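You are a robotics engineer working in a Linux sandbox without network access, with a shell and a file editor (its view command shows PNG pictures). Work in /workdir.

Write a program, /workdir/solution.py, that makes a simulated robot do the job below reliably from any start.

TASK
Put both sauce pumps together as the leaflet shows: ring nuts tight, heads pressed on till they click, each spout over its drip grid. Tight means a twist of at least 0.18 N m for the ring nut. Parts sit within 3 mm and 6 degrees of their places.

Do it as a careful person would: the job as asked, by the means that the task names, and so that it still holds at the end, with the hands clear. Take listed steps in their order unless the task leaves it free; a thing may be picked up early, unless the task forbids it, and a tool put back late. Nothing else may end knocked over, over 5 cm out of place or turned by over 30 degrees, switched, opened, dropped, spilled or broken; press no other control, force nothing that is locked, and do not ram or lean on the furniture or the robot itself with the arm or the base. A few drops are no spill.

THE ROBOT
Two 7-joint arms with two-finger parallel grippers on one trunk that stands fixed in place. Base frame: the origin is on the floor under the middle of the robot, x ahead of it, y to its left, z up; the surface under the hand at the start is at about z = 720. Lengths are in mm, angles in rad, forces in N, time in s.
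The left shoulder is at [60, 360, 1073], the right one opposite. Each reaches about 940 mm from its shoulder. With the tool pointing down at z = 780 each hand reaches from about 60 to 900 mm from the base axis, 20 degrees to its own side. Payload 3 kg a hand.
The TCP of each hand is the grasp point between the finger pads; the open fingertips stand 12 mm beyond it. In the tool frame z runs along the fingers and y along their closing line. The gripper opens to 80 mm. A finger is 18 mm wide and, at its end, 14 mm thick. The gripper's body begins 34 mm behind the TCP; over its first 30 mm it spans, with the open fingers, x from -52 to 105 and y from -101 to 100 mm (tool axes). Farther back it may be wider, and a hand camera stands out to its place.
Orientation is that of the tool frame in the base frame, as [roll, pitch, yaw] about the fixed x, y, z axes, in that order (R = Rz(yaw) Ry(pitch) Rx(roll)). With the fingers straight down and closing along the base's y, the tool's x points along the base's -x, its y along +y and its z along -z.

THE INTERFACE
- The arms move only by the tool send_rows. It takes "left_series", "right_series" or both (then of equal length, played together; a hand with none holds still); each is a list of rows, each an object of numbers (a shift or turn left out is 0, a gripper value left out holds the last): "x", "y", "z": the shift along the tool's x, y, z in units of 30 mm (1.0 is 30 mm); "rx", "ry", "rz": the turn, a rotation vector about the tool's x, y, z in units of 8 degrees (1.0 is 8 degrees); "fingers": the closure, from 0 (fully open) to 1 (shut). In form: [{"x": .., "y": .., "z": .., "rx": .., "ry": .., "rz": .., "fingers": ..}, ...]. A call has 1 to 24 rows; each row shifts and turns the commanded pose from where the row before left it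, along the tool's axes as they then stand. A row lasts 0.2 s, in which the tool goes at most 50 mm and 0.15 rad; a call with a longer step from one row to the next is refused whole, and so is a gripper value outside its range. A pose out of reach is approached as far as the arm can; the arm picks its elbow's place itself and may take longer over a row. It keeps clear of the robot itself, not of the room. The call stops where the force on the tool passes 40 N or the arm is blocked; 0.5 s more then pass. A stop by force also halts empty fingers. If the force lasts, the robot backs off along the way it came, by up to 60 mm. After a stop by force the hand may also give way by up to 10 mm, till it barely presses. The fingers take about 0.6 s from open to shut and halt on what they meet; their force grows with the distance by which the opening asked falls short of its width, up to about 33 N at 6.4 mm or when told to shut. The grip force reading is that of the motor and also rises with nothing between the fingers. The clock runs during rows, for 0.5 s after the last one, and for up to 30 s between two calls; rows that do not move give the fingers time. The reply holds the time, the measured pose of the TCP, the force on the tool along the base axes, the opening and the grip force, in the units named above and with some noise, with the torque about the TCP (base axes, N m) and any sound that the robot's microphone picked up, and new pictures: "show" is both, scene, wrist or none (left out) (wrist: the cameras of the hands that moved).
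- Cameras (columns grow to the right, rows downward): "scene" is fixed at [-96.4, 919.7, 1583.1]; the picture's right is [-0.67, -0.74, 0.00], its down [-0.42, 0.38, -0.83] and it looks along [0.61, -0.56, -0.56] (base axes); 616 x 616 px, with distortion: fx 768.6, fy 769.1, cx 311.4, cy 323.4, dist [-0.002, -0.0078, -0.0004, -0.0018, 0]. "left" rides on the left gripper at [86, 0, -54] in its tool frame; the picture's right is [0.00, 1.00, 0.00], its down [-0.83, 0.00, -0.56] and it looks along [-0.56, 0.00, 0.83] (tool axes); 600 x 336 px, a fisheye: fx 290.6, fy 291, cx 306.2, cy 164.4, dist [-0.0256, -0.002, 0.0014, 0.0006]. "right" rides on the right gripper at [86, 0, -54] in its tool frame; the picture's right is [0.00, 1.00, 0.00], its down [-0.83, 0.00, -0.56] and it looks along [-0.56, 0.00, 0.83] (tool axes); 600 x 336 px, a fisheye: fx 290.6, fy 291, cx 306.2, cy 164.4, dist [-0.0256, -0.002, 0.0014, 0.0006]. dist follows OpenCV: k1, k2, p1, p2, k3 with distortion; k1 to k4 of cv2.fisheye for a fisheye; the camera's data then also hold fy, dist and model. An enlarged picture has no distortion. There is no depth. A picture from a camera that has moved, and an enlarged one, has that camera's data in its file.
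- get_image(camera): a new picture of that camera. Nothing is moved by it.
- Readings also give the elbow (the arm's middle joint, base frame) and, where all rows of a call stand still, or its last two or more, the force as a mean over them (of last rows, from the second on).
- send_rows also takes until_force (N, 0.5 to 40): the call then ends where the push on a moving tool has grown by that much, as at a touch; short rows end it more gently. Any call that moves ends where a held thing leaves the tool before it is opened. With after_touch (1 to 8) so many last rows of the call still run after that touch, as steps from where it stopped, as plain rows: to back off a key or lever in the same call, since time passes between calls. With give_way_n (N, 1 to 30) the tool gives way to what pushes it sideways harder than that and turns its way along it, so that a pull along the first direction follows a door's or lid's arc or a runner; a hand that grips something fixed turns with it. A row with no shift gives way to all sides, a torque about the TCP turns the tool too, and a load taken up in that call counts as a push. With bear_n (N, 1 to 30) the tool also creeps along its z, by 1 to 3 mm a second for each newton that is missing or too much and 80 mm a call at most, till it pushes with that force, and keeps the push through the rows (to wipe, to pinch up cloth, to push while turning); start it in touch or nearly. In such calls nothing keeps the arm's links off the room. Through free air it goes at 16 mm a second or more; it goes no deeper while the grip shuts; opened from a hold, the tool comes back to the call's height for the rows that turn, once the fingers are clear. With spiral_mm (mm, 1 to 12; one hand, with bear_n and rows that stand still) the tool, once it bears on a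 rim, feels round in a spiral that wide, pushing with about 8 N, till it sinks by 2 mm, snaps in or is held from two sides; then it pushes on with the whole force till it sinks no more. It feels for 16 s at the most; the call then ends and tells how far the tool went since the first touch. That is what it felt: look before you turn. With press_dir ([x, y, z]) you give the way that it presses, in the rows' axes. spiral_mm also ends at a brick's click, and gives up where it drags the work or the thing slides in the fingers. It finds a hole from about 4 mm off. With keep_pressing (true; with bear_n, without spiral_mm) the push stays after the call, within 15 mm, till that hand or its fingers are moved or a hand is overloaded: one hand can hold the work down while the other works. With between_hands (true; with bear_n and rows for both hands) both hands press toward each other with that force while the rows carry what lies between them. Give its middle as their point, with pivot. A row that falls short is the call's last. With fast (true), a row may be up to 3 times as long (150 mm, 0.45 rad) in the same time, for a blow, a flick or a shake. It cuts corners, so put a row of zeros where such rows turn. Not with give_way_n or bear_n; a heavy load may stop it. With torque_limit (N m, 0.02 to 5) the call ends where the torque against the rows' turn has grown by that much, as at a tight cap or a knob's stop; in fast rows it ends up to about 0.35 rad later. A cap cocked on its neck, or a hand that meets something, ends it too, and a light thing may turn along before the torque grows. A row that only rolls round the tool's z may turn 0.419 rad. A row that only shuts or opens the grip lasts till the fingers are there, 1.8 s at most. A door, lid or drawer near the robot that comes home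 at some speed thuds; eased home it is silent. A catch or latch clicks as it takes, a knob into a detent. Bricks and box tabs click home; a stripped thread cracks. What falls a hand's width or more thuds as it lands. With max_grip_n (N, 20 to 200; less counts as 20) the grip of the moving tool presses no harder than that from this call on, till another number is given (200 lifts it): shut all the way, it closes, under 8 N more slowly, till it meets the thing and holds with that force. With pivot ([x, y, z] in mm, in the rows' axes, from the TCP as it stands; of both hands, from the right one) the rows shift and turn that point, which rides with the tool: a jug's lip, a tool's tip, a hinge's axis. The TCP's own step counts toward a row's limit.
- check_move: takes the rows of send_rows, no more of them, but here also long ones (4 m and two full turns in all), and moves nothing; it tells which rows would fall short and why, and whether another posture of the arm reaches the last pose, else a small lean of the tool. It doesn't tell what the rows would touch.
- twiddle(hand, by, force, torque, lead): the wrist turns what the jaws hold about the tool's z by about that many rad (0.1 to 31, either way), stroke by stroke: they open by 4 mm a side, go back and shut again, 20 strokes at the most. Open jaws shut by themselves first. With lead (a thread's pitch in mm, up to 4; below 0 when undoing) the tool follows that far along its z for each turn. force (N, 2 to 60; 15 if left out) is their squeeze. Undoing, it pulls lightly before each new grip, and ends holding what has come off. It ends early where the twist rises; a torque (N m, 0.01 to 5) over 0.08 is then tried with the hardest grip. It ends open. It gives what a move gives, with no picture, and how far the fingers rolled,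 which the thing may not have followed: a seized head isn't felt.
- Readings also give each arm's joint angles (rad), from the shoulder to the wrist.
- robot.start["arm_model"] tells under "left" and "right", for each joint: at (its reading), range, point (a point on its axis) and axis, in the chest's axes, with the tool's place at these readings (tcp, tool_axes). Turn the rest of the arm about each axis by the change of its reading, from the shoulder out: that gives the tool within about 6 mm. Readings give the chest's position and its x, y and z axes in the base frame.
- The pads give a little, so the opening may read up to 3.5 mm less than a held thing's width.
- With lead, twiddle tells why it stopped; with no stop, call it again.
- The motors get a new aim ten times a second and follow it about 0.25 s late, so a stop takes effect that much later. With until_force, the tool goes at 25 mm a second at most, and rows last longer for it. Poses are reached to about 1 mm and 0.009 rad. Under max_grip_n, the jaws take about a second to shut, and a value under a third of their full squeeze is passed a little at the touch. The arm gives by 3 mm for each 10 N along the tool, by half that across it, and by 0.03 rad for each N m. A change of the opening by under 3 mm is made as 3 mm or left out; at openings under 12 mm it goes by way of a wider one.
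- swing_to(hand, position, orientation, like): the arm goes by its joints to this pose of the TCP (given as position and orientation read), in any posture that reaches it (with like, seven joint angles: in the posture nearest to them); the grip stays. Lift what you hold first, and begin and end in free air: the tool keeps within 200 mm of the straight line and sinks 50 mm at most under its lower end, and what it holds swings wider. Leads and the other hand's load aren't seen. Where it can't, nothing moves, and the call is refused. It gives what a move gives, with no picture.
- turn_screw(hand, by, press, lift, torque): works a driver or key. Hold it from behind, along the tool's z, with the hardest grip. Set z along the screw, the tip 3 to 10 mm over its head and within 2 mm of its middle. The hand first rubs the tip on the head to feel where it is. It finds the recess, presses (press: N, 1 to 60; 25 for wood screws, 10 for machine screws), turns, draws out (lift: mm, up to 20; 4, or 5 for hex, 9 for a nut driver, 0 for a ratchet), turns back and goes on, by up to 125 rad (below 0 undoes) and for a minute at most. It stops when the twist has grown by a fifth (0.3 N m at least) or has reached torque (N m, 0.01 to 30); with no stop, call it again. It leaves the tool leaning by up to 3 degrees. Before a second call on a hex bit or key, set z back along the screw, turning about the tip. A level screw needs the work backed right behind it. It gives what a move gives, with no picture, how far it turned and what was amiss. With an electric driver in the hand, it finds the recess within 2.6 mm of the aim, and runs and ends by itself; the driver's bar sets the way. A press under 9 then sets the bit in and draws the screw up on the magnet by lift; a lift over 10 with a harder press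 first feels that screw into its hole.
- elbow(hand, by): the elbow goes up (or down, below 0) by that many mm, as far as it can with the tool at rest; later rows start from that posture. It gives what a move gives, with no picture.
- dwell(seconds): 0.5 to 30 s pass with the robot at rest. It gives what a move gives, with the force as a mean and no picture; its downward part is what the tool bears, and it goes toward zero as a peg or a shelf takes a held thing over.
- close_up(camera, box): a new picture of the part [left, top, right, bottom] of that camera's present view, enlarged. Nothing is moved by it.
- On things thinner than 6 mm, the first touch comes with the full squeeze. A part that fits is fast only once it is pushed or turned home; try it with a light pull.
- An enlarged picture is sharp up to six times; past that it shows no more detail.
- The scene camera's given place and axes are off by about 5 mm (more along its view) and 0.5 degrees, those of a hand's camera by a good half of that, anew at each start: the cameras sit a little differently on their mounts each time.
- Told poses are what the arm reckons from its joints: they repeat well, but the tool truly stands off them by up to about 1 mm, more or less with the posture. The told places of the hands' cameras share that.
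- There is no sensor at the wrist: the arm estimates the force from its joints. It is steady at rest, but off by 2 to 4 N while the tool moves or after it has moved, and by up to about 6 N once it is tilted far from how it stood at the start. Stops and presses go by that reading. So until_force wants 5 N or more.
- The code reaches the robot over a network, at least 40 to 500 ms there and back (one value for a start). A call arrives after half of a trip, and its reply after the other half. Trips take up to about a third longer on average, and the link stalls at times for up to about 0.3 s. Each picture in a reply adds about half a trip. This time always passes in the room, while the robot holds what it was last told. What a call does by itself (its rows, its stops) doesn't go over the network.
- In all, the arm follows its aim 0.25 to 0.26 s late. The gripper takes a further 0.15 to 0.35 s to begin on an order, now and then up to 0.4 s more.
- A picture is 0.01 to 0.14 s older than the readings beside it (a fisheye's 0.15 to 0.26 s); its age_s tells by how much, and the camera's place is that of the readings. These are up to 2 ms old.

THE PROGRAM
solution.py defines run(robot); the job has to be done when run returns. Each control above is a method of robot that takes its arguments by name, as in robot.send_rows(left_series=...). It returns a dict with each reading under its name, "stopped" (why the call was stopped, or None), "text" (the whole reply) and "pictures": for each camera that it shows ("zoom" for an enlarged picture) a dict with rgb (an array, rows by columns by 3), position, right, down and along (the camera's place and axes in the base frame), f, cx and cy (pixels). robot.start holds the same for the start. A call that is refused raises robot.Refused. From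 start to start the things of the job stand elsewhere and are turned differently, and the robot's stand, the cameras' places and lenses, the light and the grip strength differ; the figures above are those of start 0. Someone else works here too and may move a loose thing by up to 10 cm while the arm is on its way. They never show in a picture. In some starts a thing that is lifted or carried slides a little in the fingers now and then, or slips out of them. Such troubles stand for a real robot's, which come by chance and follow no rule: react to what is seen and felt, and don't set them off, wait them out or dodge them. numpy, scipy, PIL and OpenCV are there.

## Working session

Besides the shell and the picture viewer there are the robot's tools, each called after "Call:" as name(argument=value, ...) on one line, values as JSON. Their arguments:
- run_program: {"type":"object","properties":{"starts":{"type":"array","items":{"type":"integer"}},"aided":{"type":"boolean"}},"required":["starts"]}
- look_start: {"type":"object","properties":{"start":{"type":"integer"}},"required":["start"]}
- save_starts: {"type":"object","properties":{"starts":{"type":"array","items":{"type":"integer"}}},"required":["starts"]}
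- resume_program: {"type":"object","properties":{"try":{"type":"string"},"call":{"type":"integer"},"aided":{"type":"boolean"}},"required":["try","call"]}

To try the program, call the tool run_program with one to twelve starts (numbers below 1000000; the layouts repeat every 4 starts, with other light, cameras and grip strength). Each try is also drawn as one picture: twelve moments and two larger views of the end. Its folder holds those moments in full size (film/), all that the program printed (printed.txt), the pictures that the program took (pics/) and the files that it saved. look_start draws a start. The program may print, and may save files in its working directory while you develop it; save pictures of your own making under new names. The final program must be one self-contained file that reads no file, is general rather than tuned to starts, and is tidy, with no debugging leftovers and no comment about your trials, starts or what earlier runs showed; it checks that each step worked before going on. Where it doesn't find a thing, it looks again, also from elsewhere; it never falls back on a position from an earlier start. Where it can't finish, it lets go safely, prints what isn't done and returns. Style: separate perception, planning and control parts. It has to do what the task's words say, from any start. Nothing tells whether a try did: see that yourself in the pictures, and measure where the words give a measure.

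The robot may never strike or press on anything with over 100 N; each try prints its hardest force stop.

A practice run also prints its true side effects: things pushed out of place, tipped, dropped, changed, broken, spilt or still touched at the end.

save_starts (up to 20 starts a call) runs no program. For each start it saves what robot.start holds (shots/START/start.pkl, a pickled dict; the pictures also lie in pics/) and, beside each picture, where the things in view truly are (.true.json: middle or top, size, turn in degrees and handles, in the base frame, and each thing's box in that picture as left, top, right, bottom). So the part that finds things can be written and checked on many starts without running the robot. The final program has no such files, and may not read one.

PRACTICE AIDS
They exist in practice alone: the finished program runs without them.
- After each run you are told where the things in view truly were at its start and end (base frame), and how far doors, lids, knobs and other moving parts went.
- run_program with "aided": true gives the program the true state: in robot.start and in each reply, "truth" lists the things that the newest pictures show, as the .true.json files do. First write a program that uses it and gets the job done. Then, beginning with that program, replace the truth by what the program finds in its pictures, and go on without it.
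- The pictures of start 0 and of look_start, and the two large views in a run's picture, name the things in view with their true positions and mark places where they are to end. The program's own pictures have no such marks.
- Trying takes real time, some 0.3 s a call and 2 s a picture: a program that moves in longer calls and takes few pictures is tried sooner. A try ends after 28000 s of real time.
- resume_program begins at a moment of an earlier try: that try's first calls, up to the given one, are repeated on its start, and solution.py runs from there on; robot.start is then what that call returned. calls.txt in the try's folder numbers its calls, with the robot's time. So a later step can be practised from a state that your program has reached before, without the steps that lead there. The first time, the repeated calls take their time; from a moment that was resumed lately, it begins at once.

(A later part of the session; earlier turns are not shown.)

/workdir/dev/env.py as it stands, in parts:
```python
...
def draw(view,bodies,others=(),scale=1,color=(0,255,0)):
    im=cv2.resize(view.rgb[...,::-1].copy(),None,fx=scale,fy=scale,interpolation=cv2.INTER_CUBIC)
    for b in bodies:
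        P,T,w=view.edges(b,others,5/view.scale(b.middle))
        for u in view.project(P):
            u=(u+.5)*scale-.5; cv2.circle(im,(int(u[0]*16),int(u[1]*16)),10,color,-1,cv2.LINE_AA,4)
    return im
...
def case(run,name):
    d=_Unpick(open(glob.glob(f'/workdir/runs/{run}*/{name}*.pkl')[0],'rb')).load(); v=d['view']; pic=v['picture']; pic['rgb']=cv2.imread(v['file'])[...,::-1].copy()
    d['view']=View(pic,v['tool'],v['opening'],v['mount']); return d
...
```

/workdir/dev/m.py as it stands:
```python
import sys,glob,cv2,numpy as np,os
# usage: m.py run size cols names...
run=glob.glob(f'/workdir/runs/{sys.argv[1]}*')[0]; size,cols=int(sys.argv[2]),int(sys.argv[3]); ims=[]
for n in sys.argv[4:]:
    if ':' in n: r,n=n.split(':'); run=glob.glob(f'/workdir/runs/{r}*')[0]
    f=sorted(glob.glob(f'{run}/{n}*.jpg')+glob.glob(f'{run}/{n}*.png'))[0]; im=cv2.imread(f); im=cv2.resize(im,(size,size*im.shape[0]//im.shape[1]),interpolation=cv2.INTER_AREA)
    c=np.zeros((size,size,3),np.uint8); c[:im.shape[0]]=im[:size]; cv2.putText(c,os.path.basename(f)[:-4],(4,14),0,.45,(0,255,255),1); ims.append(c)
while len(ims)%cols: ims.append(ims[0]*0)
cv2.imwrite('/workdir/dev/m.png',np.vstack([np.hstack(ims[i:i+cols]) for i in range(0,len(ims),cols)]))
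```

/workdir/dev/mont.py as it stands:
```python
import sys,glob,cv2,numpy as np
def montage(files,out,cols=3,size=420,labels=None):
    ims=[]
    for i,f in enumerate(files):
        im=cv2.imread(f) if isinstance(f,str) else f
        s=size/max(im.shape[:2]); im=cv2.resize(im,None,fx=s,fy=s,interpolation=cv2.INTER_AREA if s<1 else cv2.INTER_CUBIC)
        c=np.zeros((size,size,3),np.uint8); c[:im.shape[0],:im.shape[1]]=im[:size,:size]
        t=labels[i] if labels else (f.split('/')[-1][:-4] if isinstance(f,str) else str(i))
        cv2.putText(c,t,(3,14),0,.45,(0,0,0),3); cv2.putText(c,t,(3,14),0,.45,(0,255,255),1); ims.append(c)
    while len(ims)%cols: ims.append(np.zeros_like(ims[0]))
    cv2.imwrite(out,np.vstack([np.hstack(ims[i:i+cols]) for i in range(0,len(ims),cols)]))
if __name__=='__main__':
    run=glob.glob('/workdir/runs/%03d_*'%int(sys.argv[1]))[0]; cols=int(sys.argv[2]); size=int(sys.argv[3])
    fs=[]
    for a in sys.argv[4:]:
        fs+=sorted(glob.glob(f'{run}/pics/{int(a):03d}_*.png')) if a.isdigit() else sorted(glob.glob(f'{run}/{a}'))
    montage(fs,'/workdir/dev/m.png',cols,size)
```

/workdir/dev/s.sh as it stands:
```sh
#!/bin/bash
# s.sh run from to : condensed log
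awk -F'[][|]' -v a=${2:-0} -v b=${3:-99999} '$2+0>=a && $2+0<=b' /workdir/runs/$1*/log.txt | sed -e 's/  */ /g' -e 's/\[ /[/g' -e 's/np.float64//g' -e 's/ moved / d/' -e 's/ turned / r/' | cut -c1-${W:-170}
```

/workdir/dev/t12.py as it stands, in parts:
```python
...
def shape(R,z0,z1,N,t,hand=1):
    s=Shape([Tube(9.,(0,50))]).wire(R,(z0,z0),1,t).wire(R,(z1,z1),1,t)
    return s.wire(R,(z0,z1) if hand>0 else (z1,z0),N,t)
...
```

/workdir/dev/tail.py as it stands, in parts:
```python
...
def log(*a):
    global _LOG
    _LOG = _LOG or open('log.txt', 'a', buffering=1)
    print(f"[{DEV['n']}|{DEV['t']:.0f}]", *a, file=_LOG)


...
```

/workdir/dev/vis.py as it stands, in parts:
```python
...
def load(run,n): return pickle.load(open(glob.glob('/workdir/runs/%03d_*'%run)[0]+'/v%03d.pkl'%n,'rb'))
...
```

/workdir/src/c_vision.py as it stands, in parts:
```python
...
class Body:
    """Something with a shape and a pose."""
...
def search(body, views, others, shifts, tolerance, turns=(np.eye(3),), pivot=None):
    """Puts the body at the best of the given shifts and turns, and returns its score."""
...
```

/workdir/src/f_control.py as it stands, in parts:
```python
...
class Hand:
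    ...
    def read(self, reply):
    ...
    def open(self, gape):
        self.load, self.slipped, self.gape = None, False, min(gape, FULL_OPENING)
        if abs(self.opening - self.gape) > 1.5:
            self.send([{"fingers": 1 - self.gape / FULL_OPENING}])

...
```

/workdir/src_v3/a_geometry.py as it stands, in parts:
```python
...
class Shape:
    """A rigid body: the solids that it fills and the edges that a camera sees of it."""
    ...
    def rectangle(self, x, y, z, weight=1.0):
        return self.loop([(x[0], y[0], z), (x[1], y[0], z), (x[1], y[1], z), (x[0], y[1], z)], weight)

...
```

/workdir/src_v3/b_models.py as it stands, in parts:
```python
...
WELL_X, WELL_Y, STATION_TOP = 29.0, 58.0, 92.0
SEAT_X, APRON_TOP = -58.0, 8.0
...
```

View /workdir/dev/m.png

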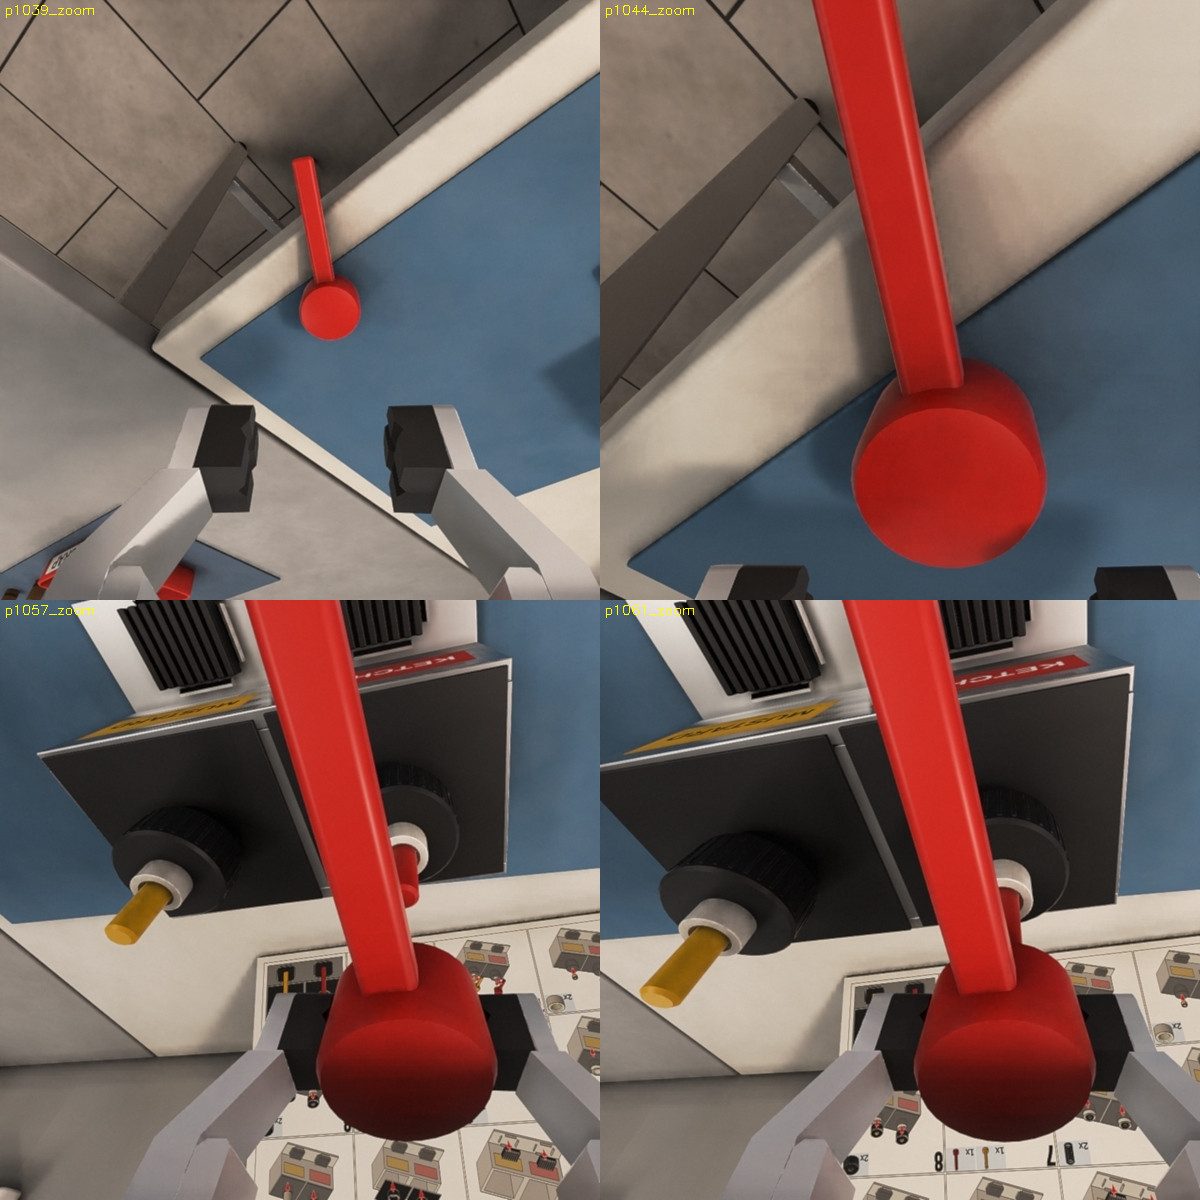

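```bash
cd /workdir; W=200 dev/s.sh 025_start36 1173 1220 | sed -e 's/stops so far.*//' -e "s/'press_dir': \[[^]]*\]//"; W=200 dev/s.sh 025_start36 521 547 | sed -e 's/stops so far.*//'; python3 - <<'E'
import json,glob
for s in range(4):
    t=json.load(open(glob.glob(f'/workdir/shots/{s}/pics/*scene*.true.json')[0]))['things']
    for x in t:
        if 'head' in x['name']: print(s,x)
E
```

```text
[1173|1820] send_ l 1 [797.4 243.7 927.8] F [0.5 -0.5 -0.9] M [0.05 -0.06 0.18] w 47.6 
[1173|1820] ==== checkpoint 16 call 1173 real 3059 cpu 128
[1173|1820] route yellow head left cost 1.9 tilt 10 yaw -90->23 to [799. 128. 888.]
[1174|1822] send_ l 2 [797.5 243.5 983.9] F [0. -0.5 -2.5] M [0.16 -0.14 0.24] w 47.6 
[1175|1826] swing l 0 [665.3 527.7 984.8] F [1. -1.5 -0.9] M [0.18 -0.02 0.18] w 47.6 
[1176|1827] send_ l 3 [665.1 527.4 904.9] F [2. -1.5 0.3] M [0.26 0.08 0.18] w 47.6 
[1177|1828] send_ l 1 [665. 527.5 905. ] F [1.8 -0.8 -0.2] M [0.2 0.07 0.2 ] w 47.6 
[1178|1828] * confirm yellow head 0.90 at [652.2 464.8 722.7] d[0.1 -1.2 0. ] r[-0. -0. 0.3] lean 0.0 o1178_5
[1179|1830] send_ l 4 [652.7 464.2 782.6] F [-0.2 -0.1 0.1] M [0.02 -0.07 0.2 ] w 47.6 
[1180|1831] send_ l 1 [652.2 464.5 782.1] F [-1.2 -0.7 1. ] M [0.12 -0.07 0.22] w 47.6 
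[1181|1832] send_ l 1 [652.2 464.5 782.1] F [-1.2 -0.7 1. ] M [0.13 -0.05 0.22] w 47.6 
[1182|1832] * confirm yellow head 0.91 at [652.4 465. 722.7] d[0.2 0.2 0. ] r[-0. -0. -0.7] lean 0.0 o1182_6
[1183|1834] send_ l 1 [652.6 464.6 772.5] F [-0.3 0.6 -0.2] M [0.01 -0.13 0.26] w 47.6 
[1184|1836] send_ l 8 {'until_force': 7.0} [651.9 465.4 740.9] F [0.2 -0.8 -0.1] M [0.15 -0.08 0.24] w 47.6 
[1185|1837] send_ l 1 {'max_grip_n': 200, 'fingers': (0.58)} [652. 464.9 740.6] F [1.5 -1.3 0.1] M [0.21 0.07 0.17] w 37.1 
[1186|1838] send_ l 1 [652. 464.7 771.5] F [0.1 -0.2 -1. ] M [0.1 -0.01 0.22] w 37.1 
[1186|1838] * carry 25 [31. 30. 30. 30. 88. 145. 173. 216. 241.]
[1187|1844] send_ l 24 [800.6 127.7 983.4] F [-0.5 0.9 0.1] M [-0.07 -0.17 0.14] w 37.1 
[1188|1845] send_ l 1 [799.4 127.2 981.3] F [-1.1 -0.2 -0.8] M [0.14 -0.16 0.14] w 37.1 
[1189|1846] send_ l 1 [799.5 127.2 981.3] F [-1.1 -0.2 -0.8] M [0.13 -0.17 0.13] w 37.1 
[1190|1846] * in hand yellow head 0.60 at [801.6 128.3 962.9] d[2.2 1.1 -0.5] r[-0.4 -0.5 -0.3] lean 0.7 o1190_7
[1190|1846] * guide yellow plunger 0.72 at [799.8 128.1 815.9] d[0.9 0.4 0.3] r[-0. 0. -0.] lean 0.0 o1190_8
[1191|1847] send_ l 1 [798.7 126.9 949.6] F [-0.2 0.2 -2. ] M [-0.03 -0.06 0.17] w 37.1 
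[1192|1848] send_ l 1 [798.5 126.9 949.9] F [-0.7 -0.1 -1.1] M [-0.02 -0.09 0.21] w 37.1 
[1193|1849] send_ l 1 [798.5 126.9 949.9] F [-0.7 -0.1 -1.1] M [-0.03 -0.1 0.21] w 37.1 
[1194|1849] * in hand yellow head 0.63 at [800.6 128.2 931.2] d[0.2 0.1 -0.3] r[-0. 0.1 0.1] lean 0.2 o1194_9
[1194|1849] * guide yellow plunger 0.68 at [799.9 128.1 815.8] d[0.1 0. 0.1] r[-0. 0. -0.] lean 0.0 o1194_0
[1195|1851] send_ l 1 [797.3 126.2 921.4] F [-1.1 1. -0.4] M [-0.02 -0.22 0.22] w 37.1 
[1196|1852] send_ l 1 [797.2 126.8 920.5] F [-0.1 2.1 -0.4] M [-0.15 -0.17 0.18] w 37.1 
[1197|1853] send_ l 1 [798.1 127.2 920. ] F [-1.3 0. -0.8] M [0.08 -0.29 0.24] w 37.1 
[1198|1854] send_ l 1 [798.1 127.2 920.2] F [-1.3 0. -0.8] M [0.08 -0.3 0.26] w 37.1 
[1199|1854] * in hand yellow head 0.62 at [800.4 128.4 901.4] d[0.2 -0. -0.1] r[-0.1 0.1 0.1] lean 0.3 o1199_1
[1199|1854] * guide yellow plunger 0.40 at [799.9 128.1 815.7] d[0.1 0. 0. ] r[0. 0. 0.] lean 0.0 o1199_2
[1200|1855] send_ l 1 [798.4 127.5 914.8] F [0. 0.3 -1.3] M [0.13 -0.14 0.32] w 37.1 
[1201|1856] send_ l 1 [797.3 126.8 914.5] F [1.3 -0.4 -0.4] M [0.21 0.03 0.3 ] w 37.1 
[1202|1857] send_ l 1 [797.1 126.9 915.5] F [0.8 -0.8 -0.8] M [0.3 -0.03 0.29] w 37.1 
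[1203|1860] send_ l 14 {'until_force': 7.0} [798.1 127. 907.6] F [1.9 0.2 0.6] M [0.08 0. 0.24] w 37.1 STOP:stopped in row 12 (left hand): the force on the tool changed by as much as was asked; the co
[1203|1860] * lowered head True short 0.7 [1.9 0.2 0.6]
[1204|1862] send_ l 1 {'max_grip_n': 200, 'fingers': 1.0} [797.4 127. 907.8] F [1.7 0.5 1.7] M [0.09 -0.01 0.23] w 36.7 
[1205|1864] send_ l 5 {'bear_n': 12, } [798.3 126.8 905.6] F [1.5 -1. 10. ] M [0.23 -0.09 0.32] w 36.7 
[1206|1866] send_ l 5 {'bear_n': 18, } [799.3 126.8 903.7] F [-1.2 1.5 16.6] M [0.09 -0.12 0.31] w 36.7 
[1207|1867] send_ l 5 {'bear_n': 24, } [799.4 126.6 899.9] F [-2.3 4.1 22.9] M [-0.01 -0.05 0.23] w 36.7 heard: snap | stops
[1207|1867] * clicked True -7.320716889925166
[1208|1869] send_ l 3 {'bear_n': 3, } [798.2 126.8 899.9] F [2.4 0.6 2.9] M [0.02 -0.18 0.25] w 36.7 
[1209|1870] send_ l 1 {'fingers': (0.4)} [797.3 127.1 897.4] F [1.2 -0.6 -0.1] M [0.08 -0.12 0.16] w 48.0 
[1210|1871] send_ l 2 [796.7 127.2 942.2] F [-2.2 0. -2.3] M [0.11 -0.27 0.22] w 48.0 
[1211|1873] send_ l 3 [713.1 108.6 975.6] F [0.3 -0.1 -1.6] M [0.19 -0.04 0.25] w 48.0 
[1212|1874] send_ l 1 [713.6 108.8 975.3] F [1.1 0.6 -2. ] M [0.06 0.03 0.22] w 48.0 
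[1213|1875] send_ l 1 [713.6 108.8 975.4] F [1.1 0.7 -1.9] M [0.07 0.04 0.21] w 48.0 
[1214|1875] * datum ring nut 0.71 at [800.2 128.1 828.6] d[2.8 0.5 -0.6] r[0. -0. -0.] lean 0.0 o1214_3
[1214|1875] * review yellow head 0.79 at [800.1 128.5 881.1] d[-0. 0.4 1.5] r[-1. 0.1 0.8] lean 0.9 o1214_4
[1214|1875] * offset [0. 0.8 1.5] across 1.6 along -0.8 yaw 0.8 lean 0.9
[1214|1875] ==== checkpoint 17 call 1214 real 3209 cpu 130
[1215|1876] send_ l 1 [713.4 108.7 984.1] F [-0.3 -0.8 -1.4] M [0.08 -0.13 0.25] w 48.0 
[1216|1879] swing l 0 [429.4 450.5 1059.5] F [0.1 -1. -0.1] M [0.18 -0.14 0.26] w 48.0 
[1216|1879] END real 3211 cpu 130
[521|739] * datum barrel 0.94 at [793. 243.4 760.2] d[0.7 -0.2 1.4] r[-0. -0. 0.] lean 0.0 o0521_9
[521|739] * coil 0.90
[521|739] ==== checkpoint 9 call 521 real 650 cpu 83
[521|739] route red head right cost 1.2 tilt 5 yaw 69->-40 to [596. -88. 723.]
[521|739] route spring right cost 5.9 tilt 45 yaw 156->33 to [799. 128. 822.]
[522|746] swing l 0 [430.2 449.8 1059.8] F [2.9 0.5 -1. ] M [0.1 0.21 0.11] w 33.5 
[523|748] swing r 0 [597.9 -134.3 926.9] F [-2.1 -0.6 1.8] M [-0.08 -0.32 0.22] w 51.5 
[524|750] send_ r 2 [597.9 -134.6 889.1] F [-1.1 -0.3 -0.8] M [-0.1 -0.13 0.18] w 51.5 
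[525|751] send_ r 1 [597.9 -134.6 889.2] F [-1.2 -0.4 -0.4] M [-0.12 -0.17 0.17] w 51.5 
[526|751] * confirm red head 0.88 at [617.9 -64.6 722.7] d[0.5 1.3 0. ] r[0. -0. -0.2] lean 0.0 o0526_0
[527|753] send_ r 1 {'fingers': (0.4)} [597.9 -134.6 889.2] F [-1.1 -0.4 -0.5] M [-0.12 -0.15 0.17] w 48.4 
[528|754] send_ r 4 [617.8 -64.2 781.9] F [-0.4 0.8 0.5] M [-0.24 -0.12 0.1 ] w 48.4 
[529|755] send_ r 1 [617.5 -64.4 781.8] F [-0.2 0.9 0.3] M [-0.25 -0.09 0.11] w 48.4 
[530|756] send_ r 1 [617.5 -64.4 781.8] F [-0.2 0.9 0.2] M [-0.23 -0.1 0.11] w 48.4 
[531|756] * confirm red head 0.90 at [617.9 -64.2 722.7] d[-0. 0.3 0. ] r[0. -0. -0.1] lean 0.0 o0531_1
[532|758] send_ r 1 [618. -64.1 771.7] F [-0.2 -0.3 0.6] M [-0.02 -0.03 0.17] w 48.4 
[533|760] send_ r 8 {'until_force': 7.0} [618.4 -63.8 740.5] F [-1.8 1.4 0.6] M [-0.24 -0.19 0.12] w 48.4 
[534|762] send_ r 1 {'max_grip_n': 200, 'fingers': (0.58)} [618.5 -63.9 740.6] F [-1.9 1.9 0. ] M [-0.36 -0.28 0.16] w 37.1 
[535|762] send_ r 1 [618. -64.5 769.7] F [-1.7 1.3 -2.1] M [-0.27 -0.2 0.08] w 37.1 
[535|762] * carry 21 [43. 46. 30. 30. 30. 30. 30.]
[536|768] send_ r 21 [596.5 -87.9 765.4] F [-2.3 0.1 1.2] M [-0.1 -0.33 0.23] w 37.1 
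[537|768] send_ r 1 [596.5 -88. 765.2] F [-2.3 0.1 1. ] M [-0.11 -0.32 0.24] w 37.1 
[538|768] * in hand red head 0.68 at [597.3 -89.3 746.6] d[1.3 -1.6 -0.6] r[-2.6 -2. 0.6] lean 3.2 o0538_2
[539|770] send_ r 1 [595.6 -88.3 747.6] F [-1.9 0.7 0.6] M [-0.25 -0.32 0.16] w 37.1 
[540|771] send_ r 1 [595.4 -87.8 747.6] F [-2.4 0.9 0.2] M [-0.24 -0.38 0.11] w 37.1 
[541|774] send_ r 11 {'until_force': 7.0} [596. -87.6 741.2] F [-2.2 -0.3 1.3] M [-0.01 -0.34 0.19] w 37.1 STOP:stopped in row 11 (right hand): the force on the tool changed by as much as was asked; t
[542|776] send_ r 1 {'fingers': (0.4)} [596. -87.6 741.2] F [-2.2 -0.2 1.6] M [-0.02 -0.35 0.17] w 48.0 
[543|777] send_ r 2 [595.3 -87.1 786.4] F [0.8 -0.7 -0.7] M [0.03 0.12 0.17] w 48.0 
[544|778] send_ r 1 [595.7 -87.4 786.3] F [0.8 -0.8 -0.5] M [0.05 0.11 0.16] w 48.0 
[545|779] send_ r 1 [595.7 -87.4 786.4] F [0.7 -0.8 -0.5] M [0.06 0.11 0.16] w 48.0 
[546|779] * confirm red head 0.64 at [593.3 -86.1 722.7] d[-2.7 1.9 0. ] r[0. -0. 0.3] lean 0.0 o0546_3
[546|779] route spring right cost 6.1 tilt 45 yaw 156->33 to [799. 128. 822.]
[547|782] send_ r 5 [595.4 -87.4 942.3] F [0.7 -0.3 -0.4] M [-0.01 0.05 0.11] w 48.0 
```

```bash
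cd /workdir; ls runs/025_start36/film; python3 dev/m.py 025_start36 500 3 o0526_0 o0531_1 o0538_2 o0546_3 o1214_4 o1190_7
```

```text
00_0s.png
01_62s.png
02_107s.png
03_174s.png
04_277s.png
05_428s.png
06_695s.png
07_859s.png
08_1057s.png
09_1301s.png
10_1600s.png
11_1879s.png
```

View /workdir/dev/m.png

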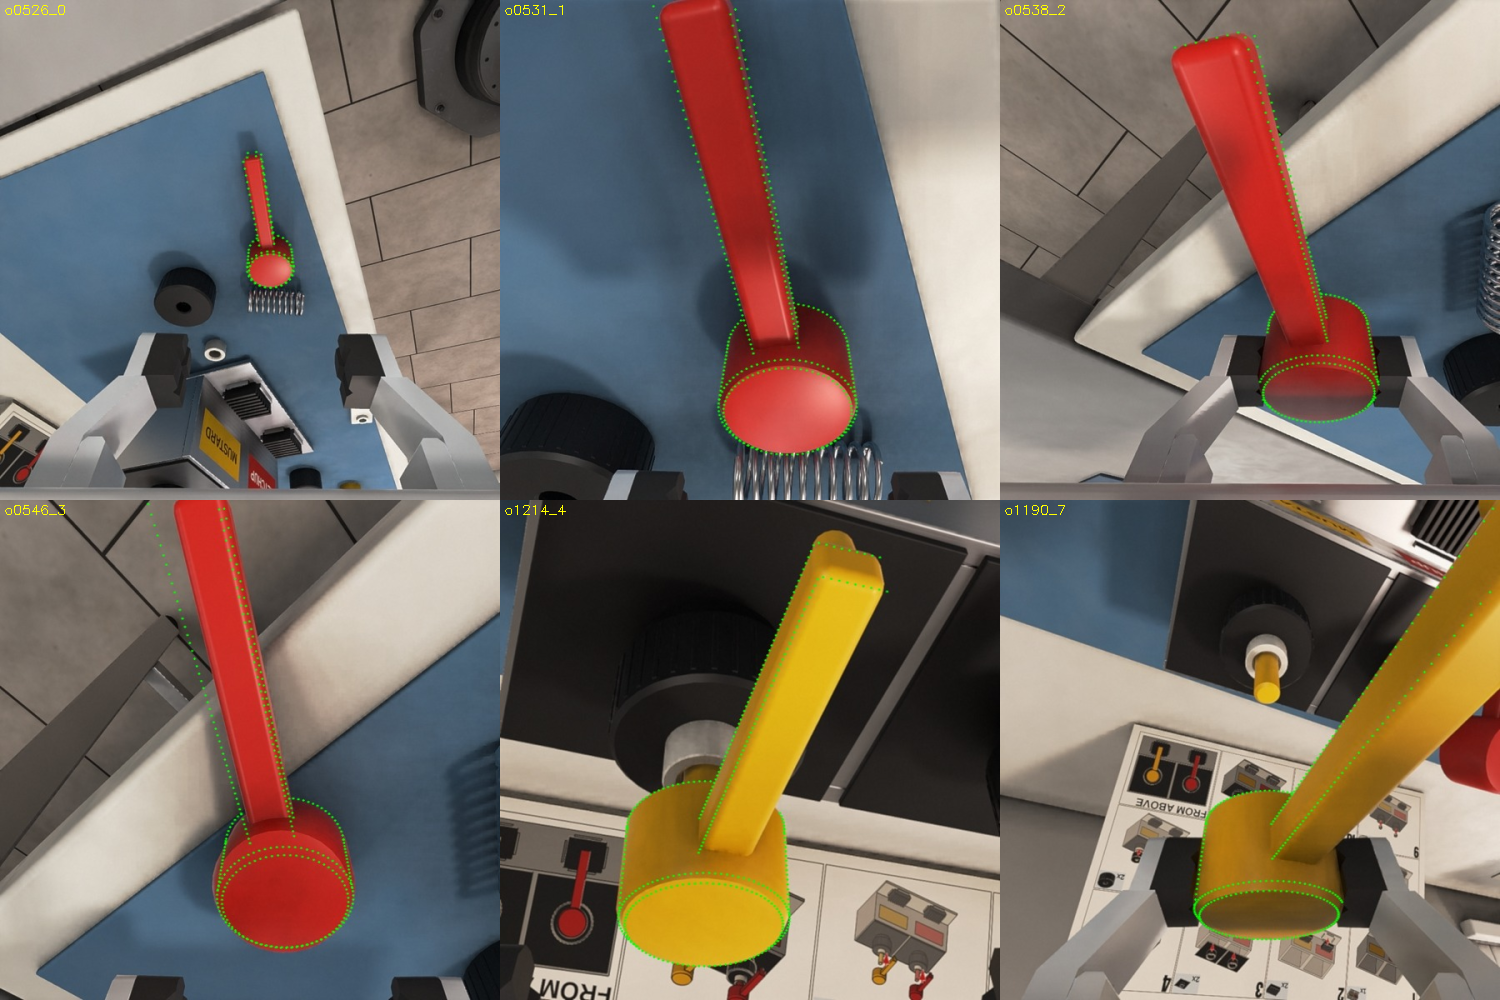

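```bash
cd /workdir; W=210 dev/s.sh 025_start36 46 72 | sed -e 's/stops so far.*//' -e "s/'press_dir': \[[^]]*\]//"; W=210 dev/s.sh 025_start36 86 104 | sed -e 's/stops so far.*//' -e "s/'press_dir': \[[^]]*\]//"
```

```text
[46|75] send_ l 1 {'max_grip_n': 200, 'fingers': (0.43)} [607.8 43. 741.2] F [-1.3 -0.4 0.5] M [-0.01 -0.11 0.13] w 49.5 
[47|76] send_ l 1 [608. 43.4 770.7] F [0. -0.4 -2.9] M [0.08 -0.12 -0.04] w 49.5 
[47|76] * carry 13 [30. 37. 41. 87. 85.]
[48|80] send_ l 13 [696.2 237.9 826.3] F [-0.7 -0.2 -0.5] M [-0.01 -0.17 0.05] w 49.5 [0.2 0.6 -0.1 2.1 -0.6 0.1 0.8]
[51|82] * in hand drip grid 0.66 at [704.7 238.5 807.9] d[-1.4 0. 0.6] r[0. -0.8 -0.1] lean 1.0 o0051_3
[51|82] * guide station 0.90 at [766.8 183.8 723.2] d[-0.4 -0.2 0.5] r[-0. 0. -0.1] lean 0.0 o0051_4
[52|83] send_ l 1 [697.6 237.5 793.6] F [-0.4 -0.9 -1.1] M [0.1 -0.07 0.12] w 49.5 
[55|85] * in hand drip grid 0.63 at [707.1 239.1 775.5] d[1.8 0.2 0. ] r[-0. 0.5 -0.2] lean 0.3 o0055_5
[55|85] * guide station 0.90 at [766.6 183.8 723.3] d[-0.2 -0. 0.6] r[-0. 0. -0.] lean 0.0 o0055_6
[56|86] send_ l 1 [695.5 238.3 763.4] F [-0.6 -0.6 -0.7] M [0.08 0.03 0.09] w 49.5 
[59|88] * in hand drip grid 0.71 at [705.3 239.2 745. ] d[-0.2 -0.1 0. ] r[-0. 0.4 0.1] lean 0.7 o0059_7
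[59|88] * guide station 0.93 at [766.2 183.8 723.6] d[-0.4 0. 0.9] r[-0. -0. 0.] lean 0.0 o0059_8
[60|90] send_ l 1 [694. 238.2 758.6] F [-0.9 -1. 0.7] M [0.13 0.02 0.13] w 49.5 
[61|91] send_ l 1 [695.1 238.7 758.7] F [-1.3 0.2 1. ] M [0.01 -0.11 0.08] w 49.5 
[62|92] send_ l 1 [695. 238.6 758.6] F [-1.3 0.1 0.9] M [0.03 -0.12 0.08] w 49.5 
[63|94] send_ l 8 {'until_force': 7.0} [695.3 238.1 753.6] F [3.9 -0.6 4. ] M [0.04 0.01 0.26] w 49.5 
[64|96] send_ l 3 {'until_force': 7.0} [695.7 238.1 753.2] F [3.1 -0.2 7.5] M [0.04 0.04 0.23] w 49.5 
[64|96] * lowered drip grid False short 1.7 [3.1 -0.2 7.5]
[65|97] send_ l 1 {'bear_n': 8, , 'spiral_mm': 3} [695.8 238.2 751.8] F [1.6 -1.7 1.6] M [0.15 0.01 0.06] w 49.5 STOP:stopped in row 1
[66|98] send_ l 1 {'until_force': 7.0} [695.8 238.2 751.8] F [0.6 -1.6 1.8] M [0.18 0.03 0.08] w 49.5 
[66|98] * lowered drip grid False short 0.3 [0.6 -1.6 1.8]
[67|99] send_ l 1 {'fingers': (0.25)} [695.7 238.2 751.7] F [0.4 -1.4 1.7] M [0.17 0.03 0.07] w 60.5 
[68|100] send_ l 1 [695.7 238.5 785.8] F [0.4 -0.3 -3.5] M [0.04 -0.17 0.04] w 60.5 
[69|102] send_ l 4 [651.4 239.1 900. ] F [0.1 -0.6 -0.6] M [0.05 -0.1 0.09] w 60.5 
[70|102] send_ l 1 [651.6 238.8 900.5] F [-0.3 -1.2 -0.5] M [0.12 -0.15 0.06] w 60.5 
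[71|104] send_ l 1 [651.6 238.8 900.4] F [-0.3 -1.1 -0.5] M [0.11 -0.15 0.07] w 60.5 
[72|104] * datum station 0.94 at [766.8 184.1 723.3] d[-0.2 0.2 0.7] r[-0. -0. 0.1] lean 0.0 o0072_9
[72|104] * review drip grid 0.78 at [704.9 238.9 731.1] d[-0.9 -0.1 -0.2] r[-0. 0.3 -0.4] lean 0.3 o0072_0
[72|104] * offset [-0.8 -0.1 -0.2] across 0.8 along -0.4 yaw -0.4 lean 0.3
[72|104] ==== checkpoint 1 call 72 real 104 cpu 19
[72|104] route drip grid left cost 5.1 tilt 25 yaw 1->3 to [712. 123. 734.]
[86|123] send_ l 1 [703.3 122.8 827.5] F [-2. -0.5 -0.5] M [0.14 -0.27 0.02] w 49.1 
[87|124] send_ l 1 [703.3 122.8 827.4] F [-2. -0.5 -0.6] M [0.13 -0.27 0.01] w 49.1 
[88|124] * in hand drip grid 0.81 at [713.1 123.5 809. ] d[0.3 0.2 0.8] r[0.1 -0.4 0.1] lean 0.1 o0088_3
[88|124] * guide station 0.95 at [767. 184.5 723.6] d[0.3 0.3 0.9] r[0. 0. -0.] lean 0.0 o0088_4
[89|126] send_ l 1 [702.2 123.2 794.6] F [0. -1.3 -2.2] M [0.14 -0.05 0.07] w 49.1 
[90|127] send_ l 1 [702.3 123.3 793.9] F [-0.4 -0.3 -0.1] M [0. 0.1 0.05] w 49.1 
[91|128] send_ l 1 [702.3 123.3 793.9] F [-0.4 -0.3 -0.1] M [-0.01 0.09 0.04] w 49.1 
[92|128] * in hand drip grid 0.77 at [711.7 124. 775.5] d[-0.3 0. 0.1] r[-0. 0.3 -0.1] lean 0.4 o0092_5
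[92|128] * guide station 0.95 at [767. 184.6 723.4] d[-0. 0.1 0.8] r[0. -0. -0.] lean 0.0 o0092_6
[93|130] send_ l 1 [702.3 122.9 763.7] F [0.2 -1.2 0.4] M [0.18 -0.03 0.02] w 49.1 
[94|131] send_ l 1 [702.2 122.9 763.9] F [0.2 -1.2 0.6] M [0.18 -0.02 0.03] w 49.1 
[95|131] * in hand drip grid 0.78 at [711.8 123.7 745.4] d[0.1 0. -0.1] r[-0. 0.2 -0.1] lean 0.6 o0095_7
[95|131] * guide station 0.94 at [766.5 184.6 723.5] d[-0.5 0.1 0.8] r[-0. -0. -0.] lean 0.0 o0095_8
[96|132] send_ l 1 [702.2 123.1 758.2] F [0.6 -0.3 0.6] M [0.07 0.11 0.05] w 49.1 
[97|133] send_ l 1 [702.3 122.8 758.7] F [0.5 -0.3 0.7] M [0.06 0.1 0.05] w 49.1 
[98|134] send_ l 1 [701.9 124.1 759.3] F [0.3 -1.4 -0.9] M [0.2 0.09 0.1 ] w 49.1 
[99|137] send_ l 8 {'until_force': 7.0} [702.1 123.3 754.3] F [1.1 0.2 5.4] M [0.19 0.08 -0.04] w 49.1 
[100|138] send_ l 3 {'until_force': 7.0} [703. 123.2 751.8] F [0.2 -0.9 -1. ] M [0.1 -0.05 0.03] w 49.1 STOP:stopped in row 3 (left hand): the force on the tool passed its limit at 40 N (the readings are from a
[100|138] * lowered drip grid True short -0.2 [0.2 -0.9 -1. ]
[101|140] send_ l 1 {'fingers': (0.25)} [702.9 123.2 751.8] F [0. -0.9 -1.1] M [0.1 -0.05 0.03] w 60.5 
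[102|141] send_ l 1 [701.6 123.1 786.5] F [-0.5 -1.7 -2.4] M [0.22 -0.14 0.03] w 60.5 
[103|142] send_ l 4 [655.4 123.9 900.4] F [-0.4 -0.8 -1.2] M [0.09 0. -0.11] w 60.5 
[104|144] send_ l 1 [655.8 123.7 900.8] F [0.3 -0.4 0.1] M [0.11 0.07 -0.13] w 60.5 
```

```bash
cd /workdir; for r in runs/02[0-5]*; do echo "$r: $(grep -E 'lowered drip' $r/log.txt | sed -e 's/.*grid //' -e 's/ \[.*//' | tr '\n' ';') spirals: $(grep -c spiral_mm $r/log.txt) lim: $(grep -c 'passed its limit' $r/log.txt)"; done
```

```text
runs/020_start20: False short 2.7;False short 0.2; spirals: 1 lim: 0
runs/020_start21: False short 1.2;False short 0.5; spirals: 0 lim: 0
runs/020_start22: False short 0.4;False short -0.3; spirals: 2 lim: 0
runs/020_start23: False short -0.2;False short -0.0; spirals: 0 lim: 0
runs/020_start24: False short 1.3;False short 0.5; spirals: 0 lim: 0
runs/020_start25: False short 2.0;False short -0.2; spirals: 0 lim: 0
runs/020_start26: False short 1.8;False short 1.9; spirals: 1 lim: 0
runs/020_start27: False short 1.2;False short 2.1; spirals: 3 lim: 0
runs/021_start21: False short -0.6;False short -0.2; spirals: 0 lim: 0
runs/021_start22: False short 0.5;False short -0.4; spirals: 2 lim: 0
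runs/021_start25: False short 0.0;False short -0.4; spirals: 1 lim: 0
runs/021_start26: False short 2.5;False short 0.2; spirals: 0 lim: 0
runs/021_start28: False short -0.1;False short 0.4; spirals: 0 lim: 0
runs/021_start29: False short 2.2;False short -0.0; spirals: 0 lim: 0
runs/021_start30: False short 1.6;False short -0.2; spirals: 1 lim: 0
runs/021_start31: False short -0.1;False short 2.8; spirals: 0 lim: 0
runs/022_start32:  spirals: 0 lim: 0
runs/022_start33:  spirals: 0 lim: 0
runs/022_start34:  spirals: 0 lim: 0
runs/022_start35:  spirals: 0 lim: 0
runs/023_start32: False short 2.2;False short -1.0;False short 1.8;False short -0.5; spirals: 2 lim: 0
runs/023_start33: True short 3.6;False short -1.1;True short 3.9;False short -0.4; spirals: 2 lim: 2
runs/023_start34: False short -0.1;False short 1.4; spirals: 1 lim: 0
runs/023_start35: False short 1.3;False short 1.6;False short -0.0; spirals: 1 lim: 0
runs/024_start35:  spirals: 0 lim: 0
runs/025_start33: False short 1.6;False short -0.8;False short 1.4; spirals: 1 lim: 0
runs/025_start35: False short -0.9;False short 1.5; spirals: 0 lim: 0
runs/025_start36: False short 1.7;False short 0.3;True short -0.2; spirals: 2 lim: 9
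runs/025_start38: False short -0.4;False short -0.7; spirals: 0 lim: 0
```

```bash
cd /workdir; cat > dev/t40.py <<'E'
import re,glob,numpy as np
np.set_printoptions(precision=1,suppress=True,linewidth=200)
def vec(s): return np.array([float(x) for x in s.split()])
for r in sorted(glob.glob('/workdir/runs/02*')):
    try: L=open(r+'/log.txt').read().split('\n')
    except: continue
    i=0
    while i<len(L):
        if 'lowered drip' in L[i]:
            j=i
            while not ('send_' in L[j] and 'until_force' not in L[j] and 'bear' not in L[j]): j-=1
            pos=lambda l: vec(re.search(r'\[([-\d\. ]+)\] F',l).group(1))
            k=i
            while 'fingers' not in L[k]: k+=1
            m=k
            while '* offset' not in L[m] and m<len(L)-1: m+=1
            rt=j
            while 'route drip' not in L[rt]: rt-=1
            ih=[vec(re.search(r'moved \[([^\]]+)\]',l).group(1)) for l in L[rt:j] if 'in hand' in l]
            gd=[vec(re.search(r'moved \[([^\]]+)\]',l).group(1)) for l in L[rt:j] if '* guide' in l]
            F=vec(re.search(r'F \[([^\]]+)\]',L[j+1]).group(1))
            print(r[-11:],L[rt].split('grid')[1][:6],re.search(r'tilt.*? to',L[rt]).group(0)[:-3].ljust(24),'move',(pos(L[k])-pos(L[j]))[:2],'F1',F,'off',vec(re.search(r'offset \[([^\]]+)\]',L[m]).group(1))[:2],'ih',np.sum(ih,0),'gz',gd[-1][2], 'SP' if any('spiral' in l for l in L[j:k]) else '')
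            i=k
        i+=1
E
python3 dev/t40.py
```

```text
020_start20  left  tilt 25 yaw 1->3         move [ 1.4 -0.1] F1 [0.7 0.9 4.7] off [2.  0.1] ih [0.  0.  1.1] gz 1.4 
020_start20  left  tilt -15 yaw 18->-177    move [0.6 0.1] F1 [-0.1  0.7  0.1] off [-2. -3.] ih [-0.6 -2.2  0.8] gz 0.7 
020_start21  left  tilt 30 yaw -11->-4      move [0.7 0. ] F1 [ 0.4 -1.   2.5] off [7.2 2.5] ih [ 1.6 -0.2  0.4] gz 0.5 
020_start21  left  tilt -15 yaw 3->177      move [-0.2  0.4] F1 [-1.2 -0.2  1.5] off [-3.4  1.2] ih [ -9.2   1.4 -12.9] gz -0.7 
020_start22  left  tilt 30 yaw -1->-14      move [-0.2 -0.6] F1 [-1.  -0.7 -0.5] off [0.9 0. ] ih [-0.6 -0.2  1. ] gz 0.0 
020_start22  left  tilt -15 yaw 1->165      move [-1.   0.7] F1 [-1.8 -2.   0.7] off [-3.  -2.8] ih [-3.6 -0.1 -0.8] gz -0.4 
020_start23  left  tilt 30 yaw 26->-6       move [ 0.  -0.1] F1 [-0.9 -0.5 -1. ] off [ 1.2 -1.1] ih [-0.2  0.5  0.1] gz -0.0 
020_start23  left  tilt -15 yaw 7->174      move [ 0.  -0.3] F1 [-1.   0.5 -0.3] off [-0.5 -0.6] ih [-0.3 -0.4 -4.6] gz -0.1 
020_start24  left  tilt -15 yaw 1->-177     move [-0.1  0.7] F1 [-1.  -0.3  3.6] off [-2.6  0.7] ih [ 2.1 -0.9  0.1] gz 1.2 
020_start24  left  tilt -20 yaw 18->-177    move [-0.3  0.5] F1 [-0.2 -0.4  0.8] off [-1.8 -3.1] ih [ 1.9 -1.3 -0.2] gz 0.5 
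020_start25  left  tilt 30 yaw -11->-4      move [1.5 0.5] F1 [ 2.1 -1.2  4.7] off [7.  3.8] ih [0.4 0.3 0.7] gz 0.8 
020_start25  left  tilt -15 yaw 3->176      move [0.9 0.1] F1 [-0.4 -0.2 -0.7] off [-3.2  0.8] ih [ -5.9  -0.9 -11.1] gz 0.2 
020_start26  left  tilt 30 yaw -1->-14      move [0.2 0.1] F1 [3.  1.2 4.6] off [-0.1 -0.6] ih [-0.   0.1  1.4] gz 1.0 
020_start26  left  tilt 25 yaw 1->-14       move [ 0.2 -0.4] F1 [3.2 1.1 2.9] off [ 0.7 -0.2] ih [ 0.7 -0.5  0.9] gz 1.0 
020_start27  left  tilt 30 yaw 24->-5       move [0.9 0. ] F1 [ 2.3 -0.1  5.2] off [ 4.6 -3.9] ih [ 5.7 -0.6  0.3] gz 0.3 
020_start27  left  tilt 25 yaw 7->-6        move [1.1 0.6] F1 [ 2.9 -0.8  3.9] off [ 2.1 -1.3] ih [1.4 0.1 0.1] gz 0.6 
021_start21  left  tilt -15 yaw -11->176    move [-0.3 -0.1] F1 [-3.1  0.5  1.8] off [-0.3  0.3] ih [-1.7  1.4  0.3] gz -0.2 
021_start21  left  tilt -20 yaw 2->177      move [-0.4  0.1] F1 [-1.  -3.2  1.7] off [0.6 0.3] ih [-0.2  0.9 -0.1] gz 0.1 
021_start22  left  tilt 30 yaw 1->-14       move [0.5 0. ] F1 [ 3.9 -3.5  1.2] off [-0.2  0.2] ih [-0.1 -0.2  0.6] gz 0.9 
021_start22  left  tilt -15 yaw -1->166     move [-0.8  0.7] F1 [-0.4 -2.2  1.2] off [0.3 0.3] ih [-2.4 -0.3 -0.2] gz 0.6 
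021_start25  left  tilt -15 yaw -11->176    move [-0.2  0.3] F1 [-7.2  0.6  2. ] off [-1.2 -1.5] ih [ -7.2  -1.3 -11.6] gz 1.4 
021_start25  left  tilt -15 yaw 3->176      move [-0.7 -0.1] F1 [ 0.  -0.1  1.7] off [-0.6 -1. ] ih [-2.5  0.1 -1.9] gz -0.3 
021_start26  left  tilt 30 yaw 1->-14       move [0.9 0.1] F1 [ 4.6 -0.4  5.9] off [0.  0.2] ih [ 0.  -0.2  0.2] gz 0.7 
021_start26  left  tilt -15 yaw -1->166     move [ 0.3 -0.1] F1 [ 0.4  1.6 -0.1] off [ 0.2 -0.9] ih [-8.3  0.9 -9.6] gz 0.0 
021_start28  left  tilt -15 yaw 1->-177     move [-0.4  0.1] F1 [ 2.1 -1.7  1.2] off [-1.3 -1. ] ih [ 3.6 -0.6  0. ] gz 1.2 
021_start28  left  tilt -20 yaw 18->-177    move [-0.2 -0.6] F1 [ 2.1 -2.3 -1.2] off [1.2 0.4] ih [ 2.1 -0.8 -0.1] gz 0.4 
021_start29  left  tilt -15 yaw -11->176    move [0.1 0.3] F1 [-3.3 -0.9  4.1] off [-0.7 -0. ] ih [2.3 0.5 0.6] gz 1.5 
021_start29  left  tilt -15 yaw 3->176      move [-0.7  0.1] F1 [-0.8 -1.5  0.6] off [ 0.4 -0.7] ih [2.6 0.5 0.7] gz 1.5 
021_start30  left  tilt 30 yaw 1->-14       move [ 0.9 -0.3] F1 [ 1.8 -0.3  3.2] off [-0.5 -0.8] ih [-1.   0.8  0.8] gz 0.8 
021_start30  left  tilt -15 yaw -1->166     move [ 0.3 -1.1] F1 [ 0.  -0.7  0.5] off [-0.2  0.1] ih [ -7.8   3.2 -13.4] gz -0.2 
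021_start31  left  tilt -15 yaw 26->174     move [-0.6  0.2] F1 [ 1.8 -1.5  0.5] off [0.  0.1] ih [ 2.8 -1.3  0.2] gz 0.5 
021_start31  left  tilt -15 yaw 7->174      move [0.  0.4] F1 [ 0.8 -1.1  4.7] off [ 1.5 -0. ] ih [-0.3 -0.7  0.5] gz 1.0 
023_start32  left  tilt 25 yaw 18->3        move [4.  0.5] F1 [1.8 0.2 4.1] off [ 1.6 -0.5] ih [1.1 0.4 0.6] gz 1.0 SP
023_start32  left  tilt 25 yaw 1->3         move [3.8 1.3] F1 [0.4 1.2 4.4] off [0.7 0.9] ih [0.9 0.3 0.6] gz 0.8 SP
023_start33  left  tilt 25 yaw 3->-4        move [ 3.2 -0.4] F1 [ 1.4 -1.4  5.1] off [-0.5 -0.3] ih [1.4 0.1 0.4] gz 1.3 SP
023_start33  left  tilt 25 yaw -11->-4      move [ 2.4 -0.3] F1 [ 2.3 -2.3 -0.4] off [-1.6  0.4] ih [0.3 0.2 0.7] gz 1.4 SP
023_start34  left  tilt 30 yaw 1->-14       move [ 0.2 -0.5] F1 [1.4 2.3 1. ] off [-1.  -0.5] ih [-0.7  0.3  0.6] gz 0.9 
023_start34  left  tilt 25 yaw -1->-14      move [ 1.7 -1. ] F1 [1.2 1.  3.5] off [-0.2  0. ] ih [0.9 0.1 0.4] gz 0.8 
023_start35  left  tilt 30 yaw 7->-6        move [0. 0.] F1 [-0.6  0.1  1.3] off [0.1 0.6] ih [-0.5  0.2 -0.4] gz 0.4 
023_start35  left  tilt 25 yaw 26->-6       move [ 3.6 -0.3] F1 [-0.8 -0.5  2.2] off [-0.1  0.2] ih [0.9 0.2 0.5] gz 0.7 SP
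025_start33  left  tilt 25 yaw 3->-4        move [ 2.9 -0.4] F1 [ 2.8 -2.   3.8] off [ 0.1 -0.1] ih [1.  0.2 0.7] gz 0.6 SP
025_start33  left  tilt 25 yaw -11->-4      move [ 0.2 -0.2] F1 [ 3.7 -3.4  3.1] off [ 0.4 -0.2] ih [0.9 0.1 0.5] gz 0.7 
025_start35  left  tilt 30 yaw 7->-6        move [-1.2 -0.1] F1 [-1.2 -1.2  1.3] off [-0.5  0.4] ih [-0.2  0.3  0.8] gz 0.5 
025_start35  left  tilt 25 yaw 26->-6       move [ 0.7 -0.1] F1 [-1.4 -0.5  3.1] off [ 1.  -0.8] ih [-0.5  0.4  0.5] gz 0.8 
025_start36  left  tilt 25 yaw 19->3        move [ 0.7 -0.4] F1 [ 3.9 -0.6  4. ] off [-0.8 -0.1] ih [0.2 0.1 0.6] gz 0.9 SP
025_start36  left  tilt 25 yaw 1->3         move [ 1.  -0.9] F1 [1.1 0.2 5.4] off [-0.7  0.6] ih [0.1 0.2 0.8] gz 0.8 
025_start38  left  tilt 30 yaw 1->-14       move [ 0.1 -1.1] F1 [ 2.2  0.5 -3.6] off [-0.4 -0.2] ih [-0.7  0.3  0.8] gz 0.5 
025_start38  left  tilt 25 yaw -1->-14      move [-0.6 -0.4] F1 [ 5.3 -0.7 -3. ] off [-0.4  0.3] ih [0.1 0.  0.5] gz 0.6 
```

```bash
cd /workdir; grep -E "guide station" runs/023_start32/log.txt | head -6 | cut -c1-150; cat > dev/t41.py <<'E'
exec(open('/workdir/dev/env.py').read())
ims=[]
for run,name in (('025_start36','o0051_4'),('025_start36','o0055_6'),('025_start36','o0059_8'),('025_start36','o0072_9')):
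    d=case(run,name); v=d['view']; b=d['body']
    sh=Shape(b.shape.solids)
    for side in (-1,1):
        sh.rectangle((SEAT_X-24,SEAT_X+24),side*WELL_Y+np.array([-29,29]),14).rectangle((SEAT_X-21,SEAT_X+21),side*WELL_Y+np.array([-26,26]),14)
    im=draw(v,[b],d['others'],1.4); im2=draw(v,[Body(sh,b.pose)],d['others'],1.4,(0,0,255)); m=(im2[...,2]>250)&(im2[...,1]<60); im[m]=im2[m]
    ims.append(im[:840,:840])
cv2.imwrite('/workdir/dev/m.png',np.vstack([np.hstack(ims[:2]),np.hstack(ims[2:])]))
E
cd dev; python3 t41.py
```

```text
[52|88] * guide station 0.92 at [767.2 183.5 723.3] moved [-0.4 -0.1  0.2] turned [ 0.   0.  -0.1] lean 0.0 o0052_4 exposure 0.44
[56|92] * guide station 0.87 at [766.7 183.3 723.8] moved [-0.5 -0.3  0.8] turned [-0.  -0.   0.1] lean 0.0 o0056_6 exposure 0.40
[59|94] * guide station 0.87 at [765.6 182.9 724.1] moved [-1.1 -0.4  1. ] turned [-0. -0.  0.] lean 0.0 o0059_8 exposure 0.24
[87|136] * guide station 0.94 at [767.  183.6 723.2] moved [-0.2  0.1  0.1] turned [-0.   0.   0.1] lean 0.0 o0087_4 exposure 0.42
[91|140] * guide station 0.91 at [766.7 183.8 723.3] moved [-0.3  0.2  0.3] turned [ 0.  -0.  -0.1] lean 0.0 o0091_6 exposure 0.39
[95|143] * guide station 0.88 at [765.6 184.1 723.8] moved [-1.1  0.3  0.8] turned [-0. -0.  0.] lean 0.0 o0095_8 exposure 0.23
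```

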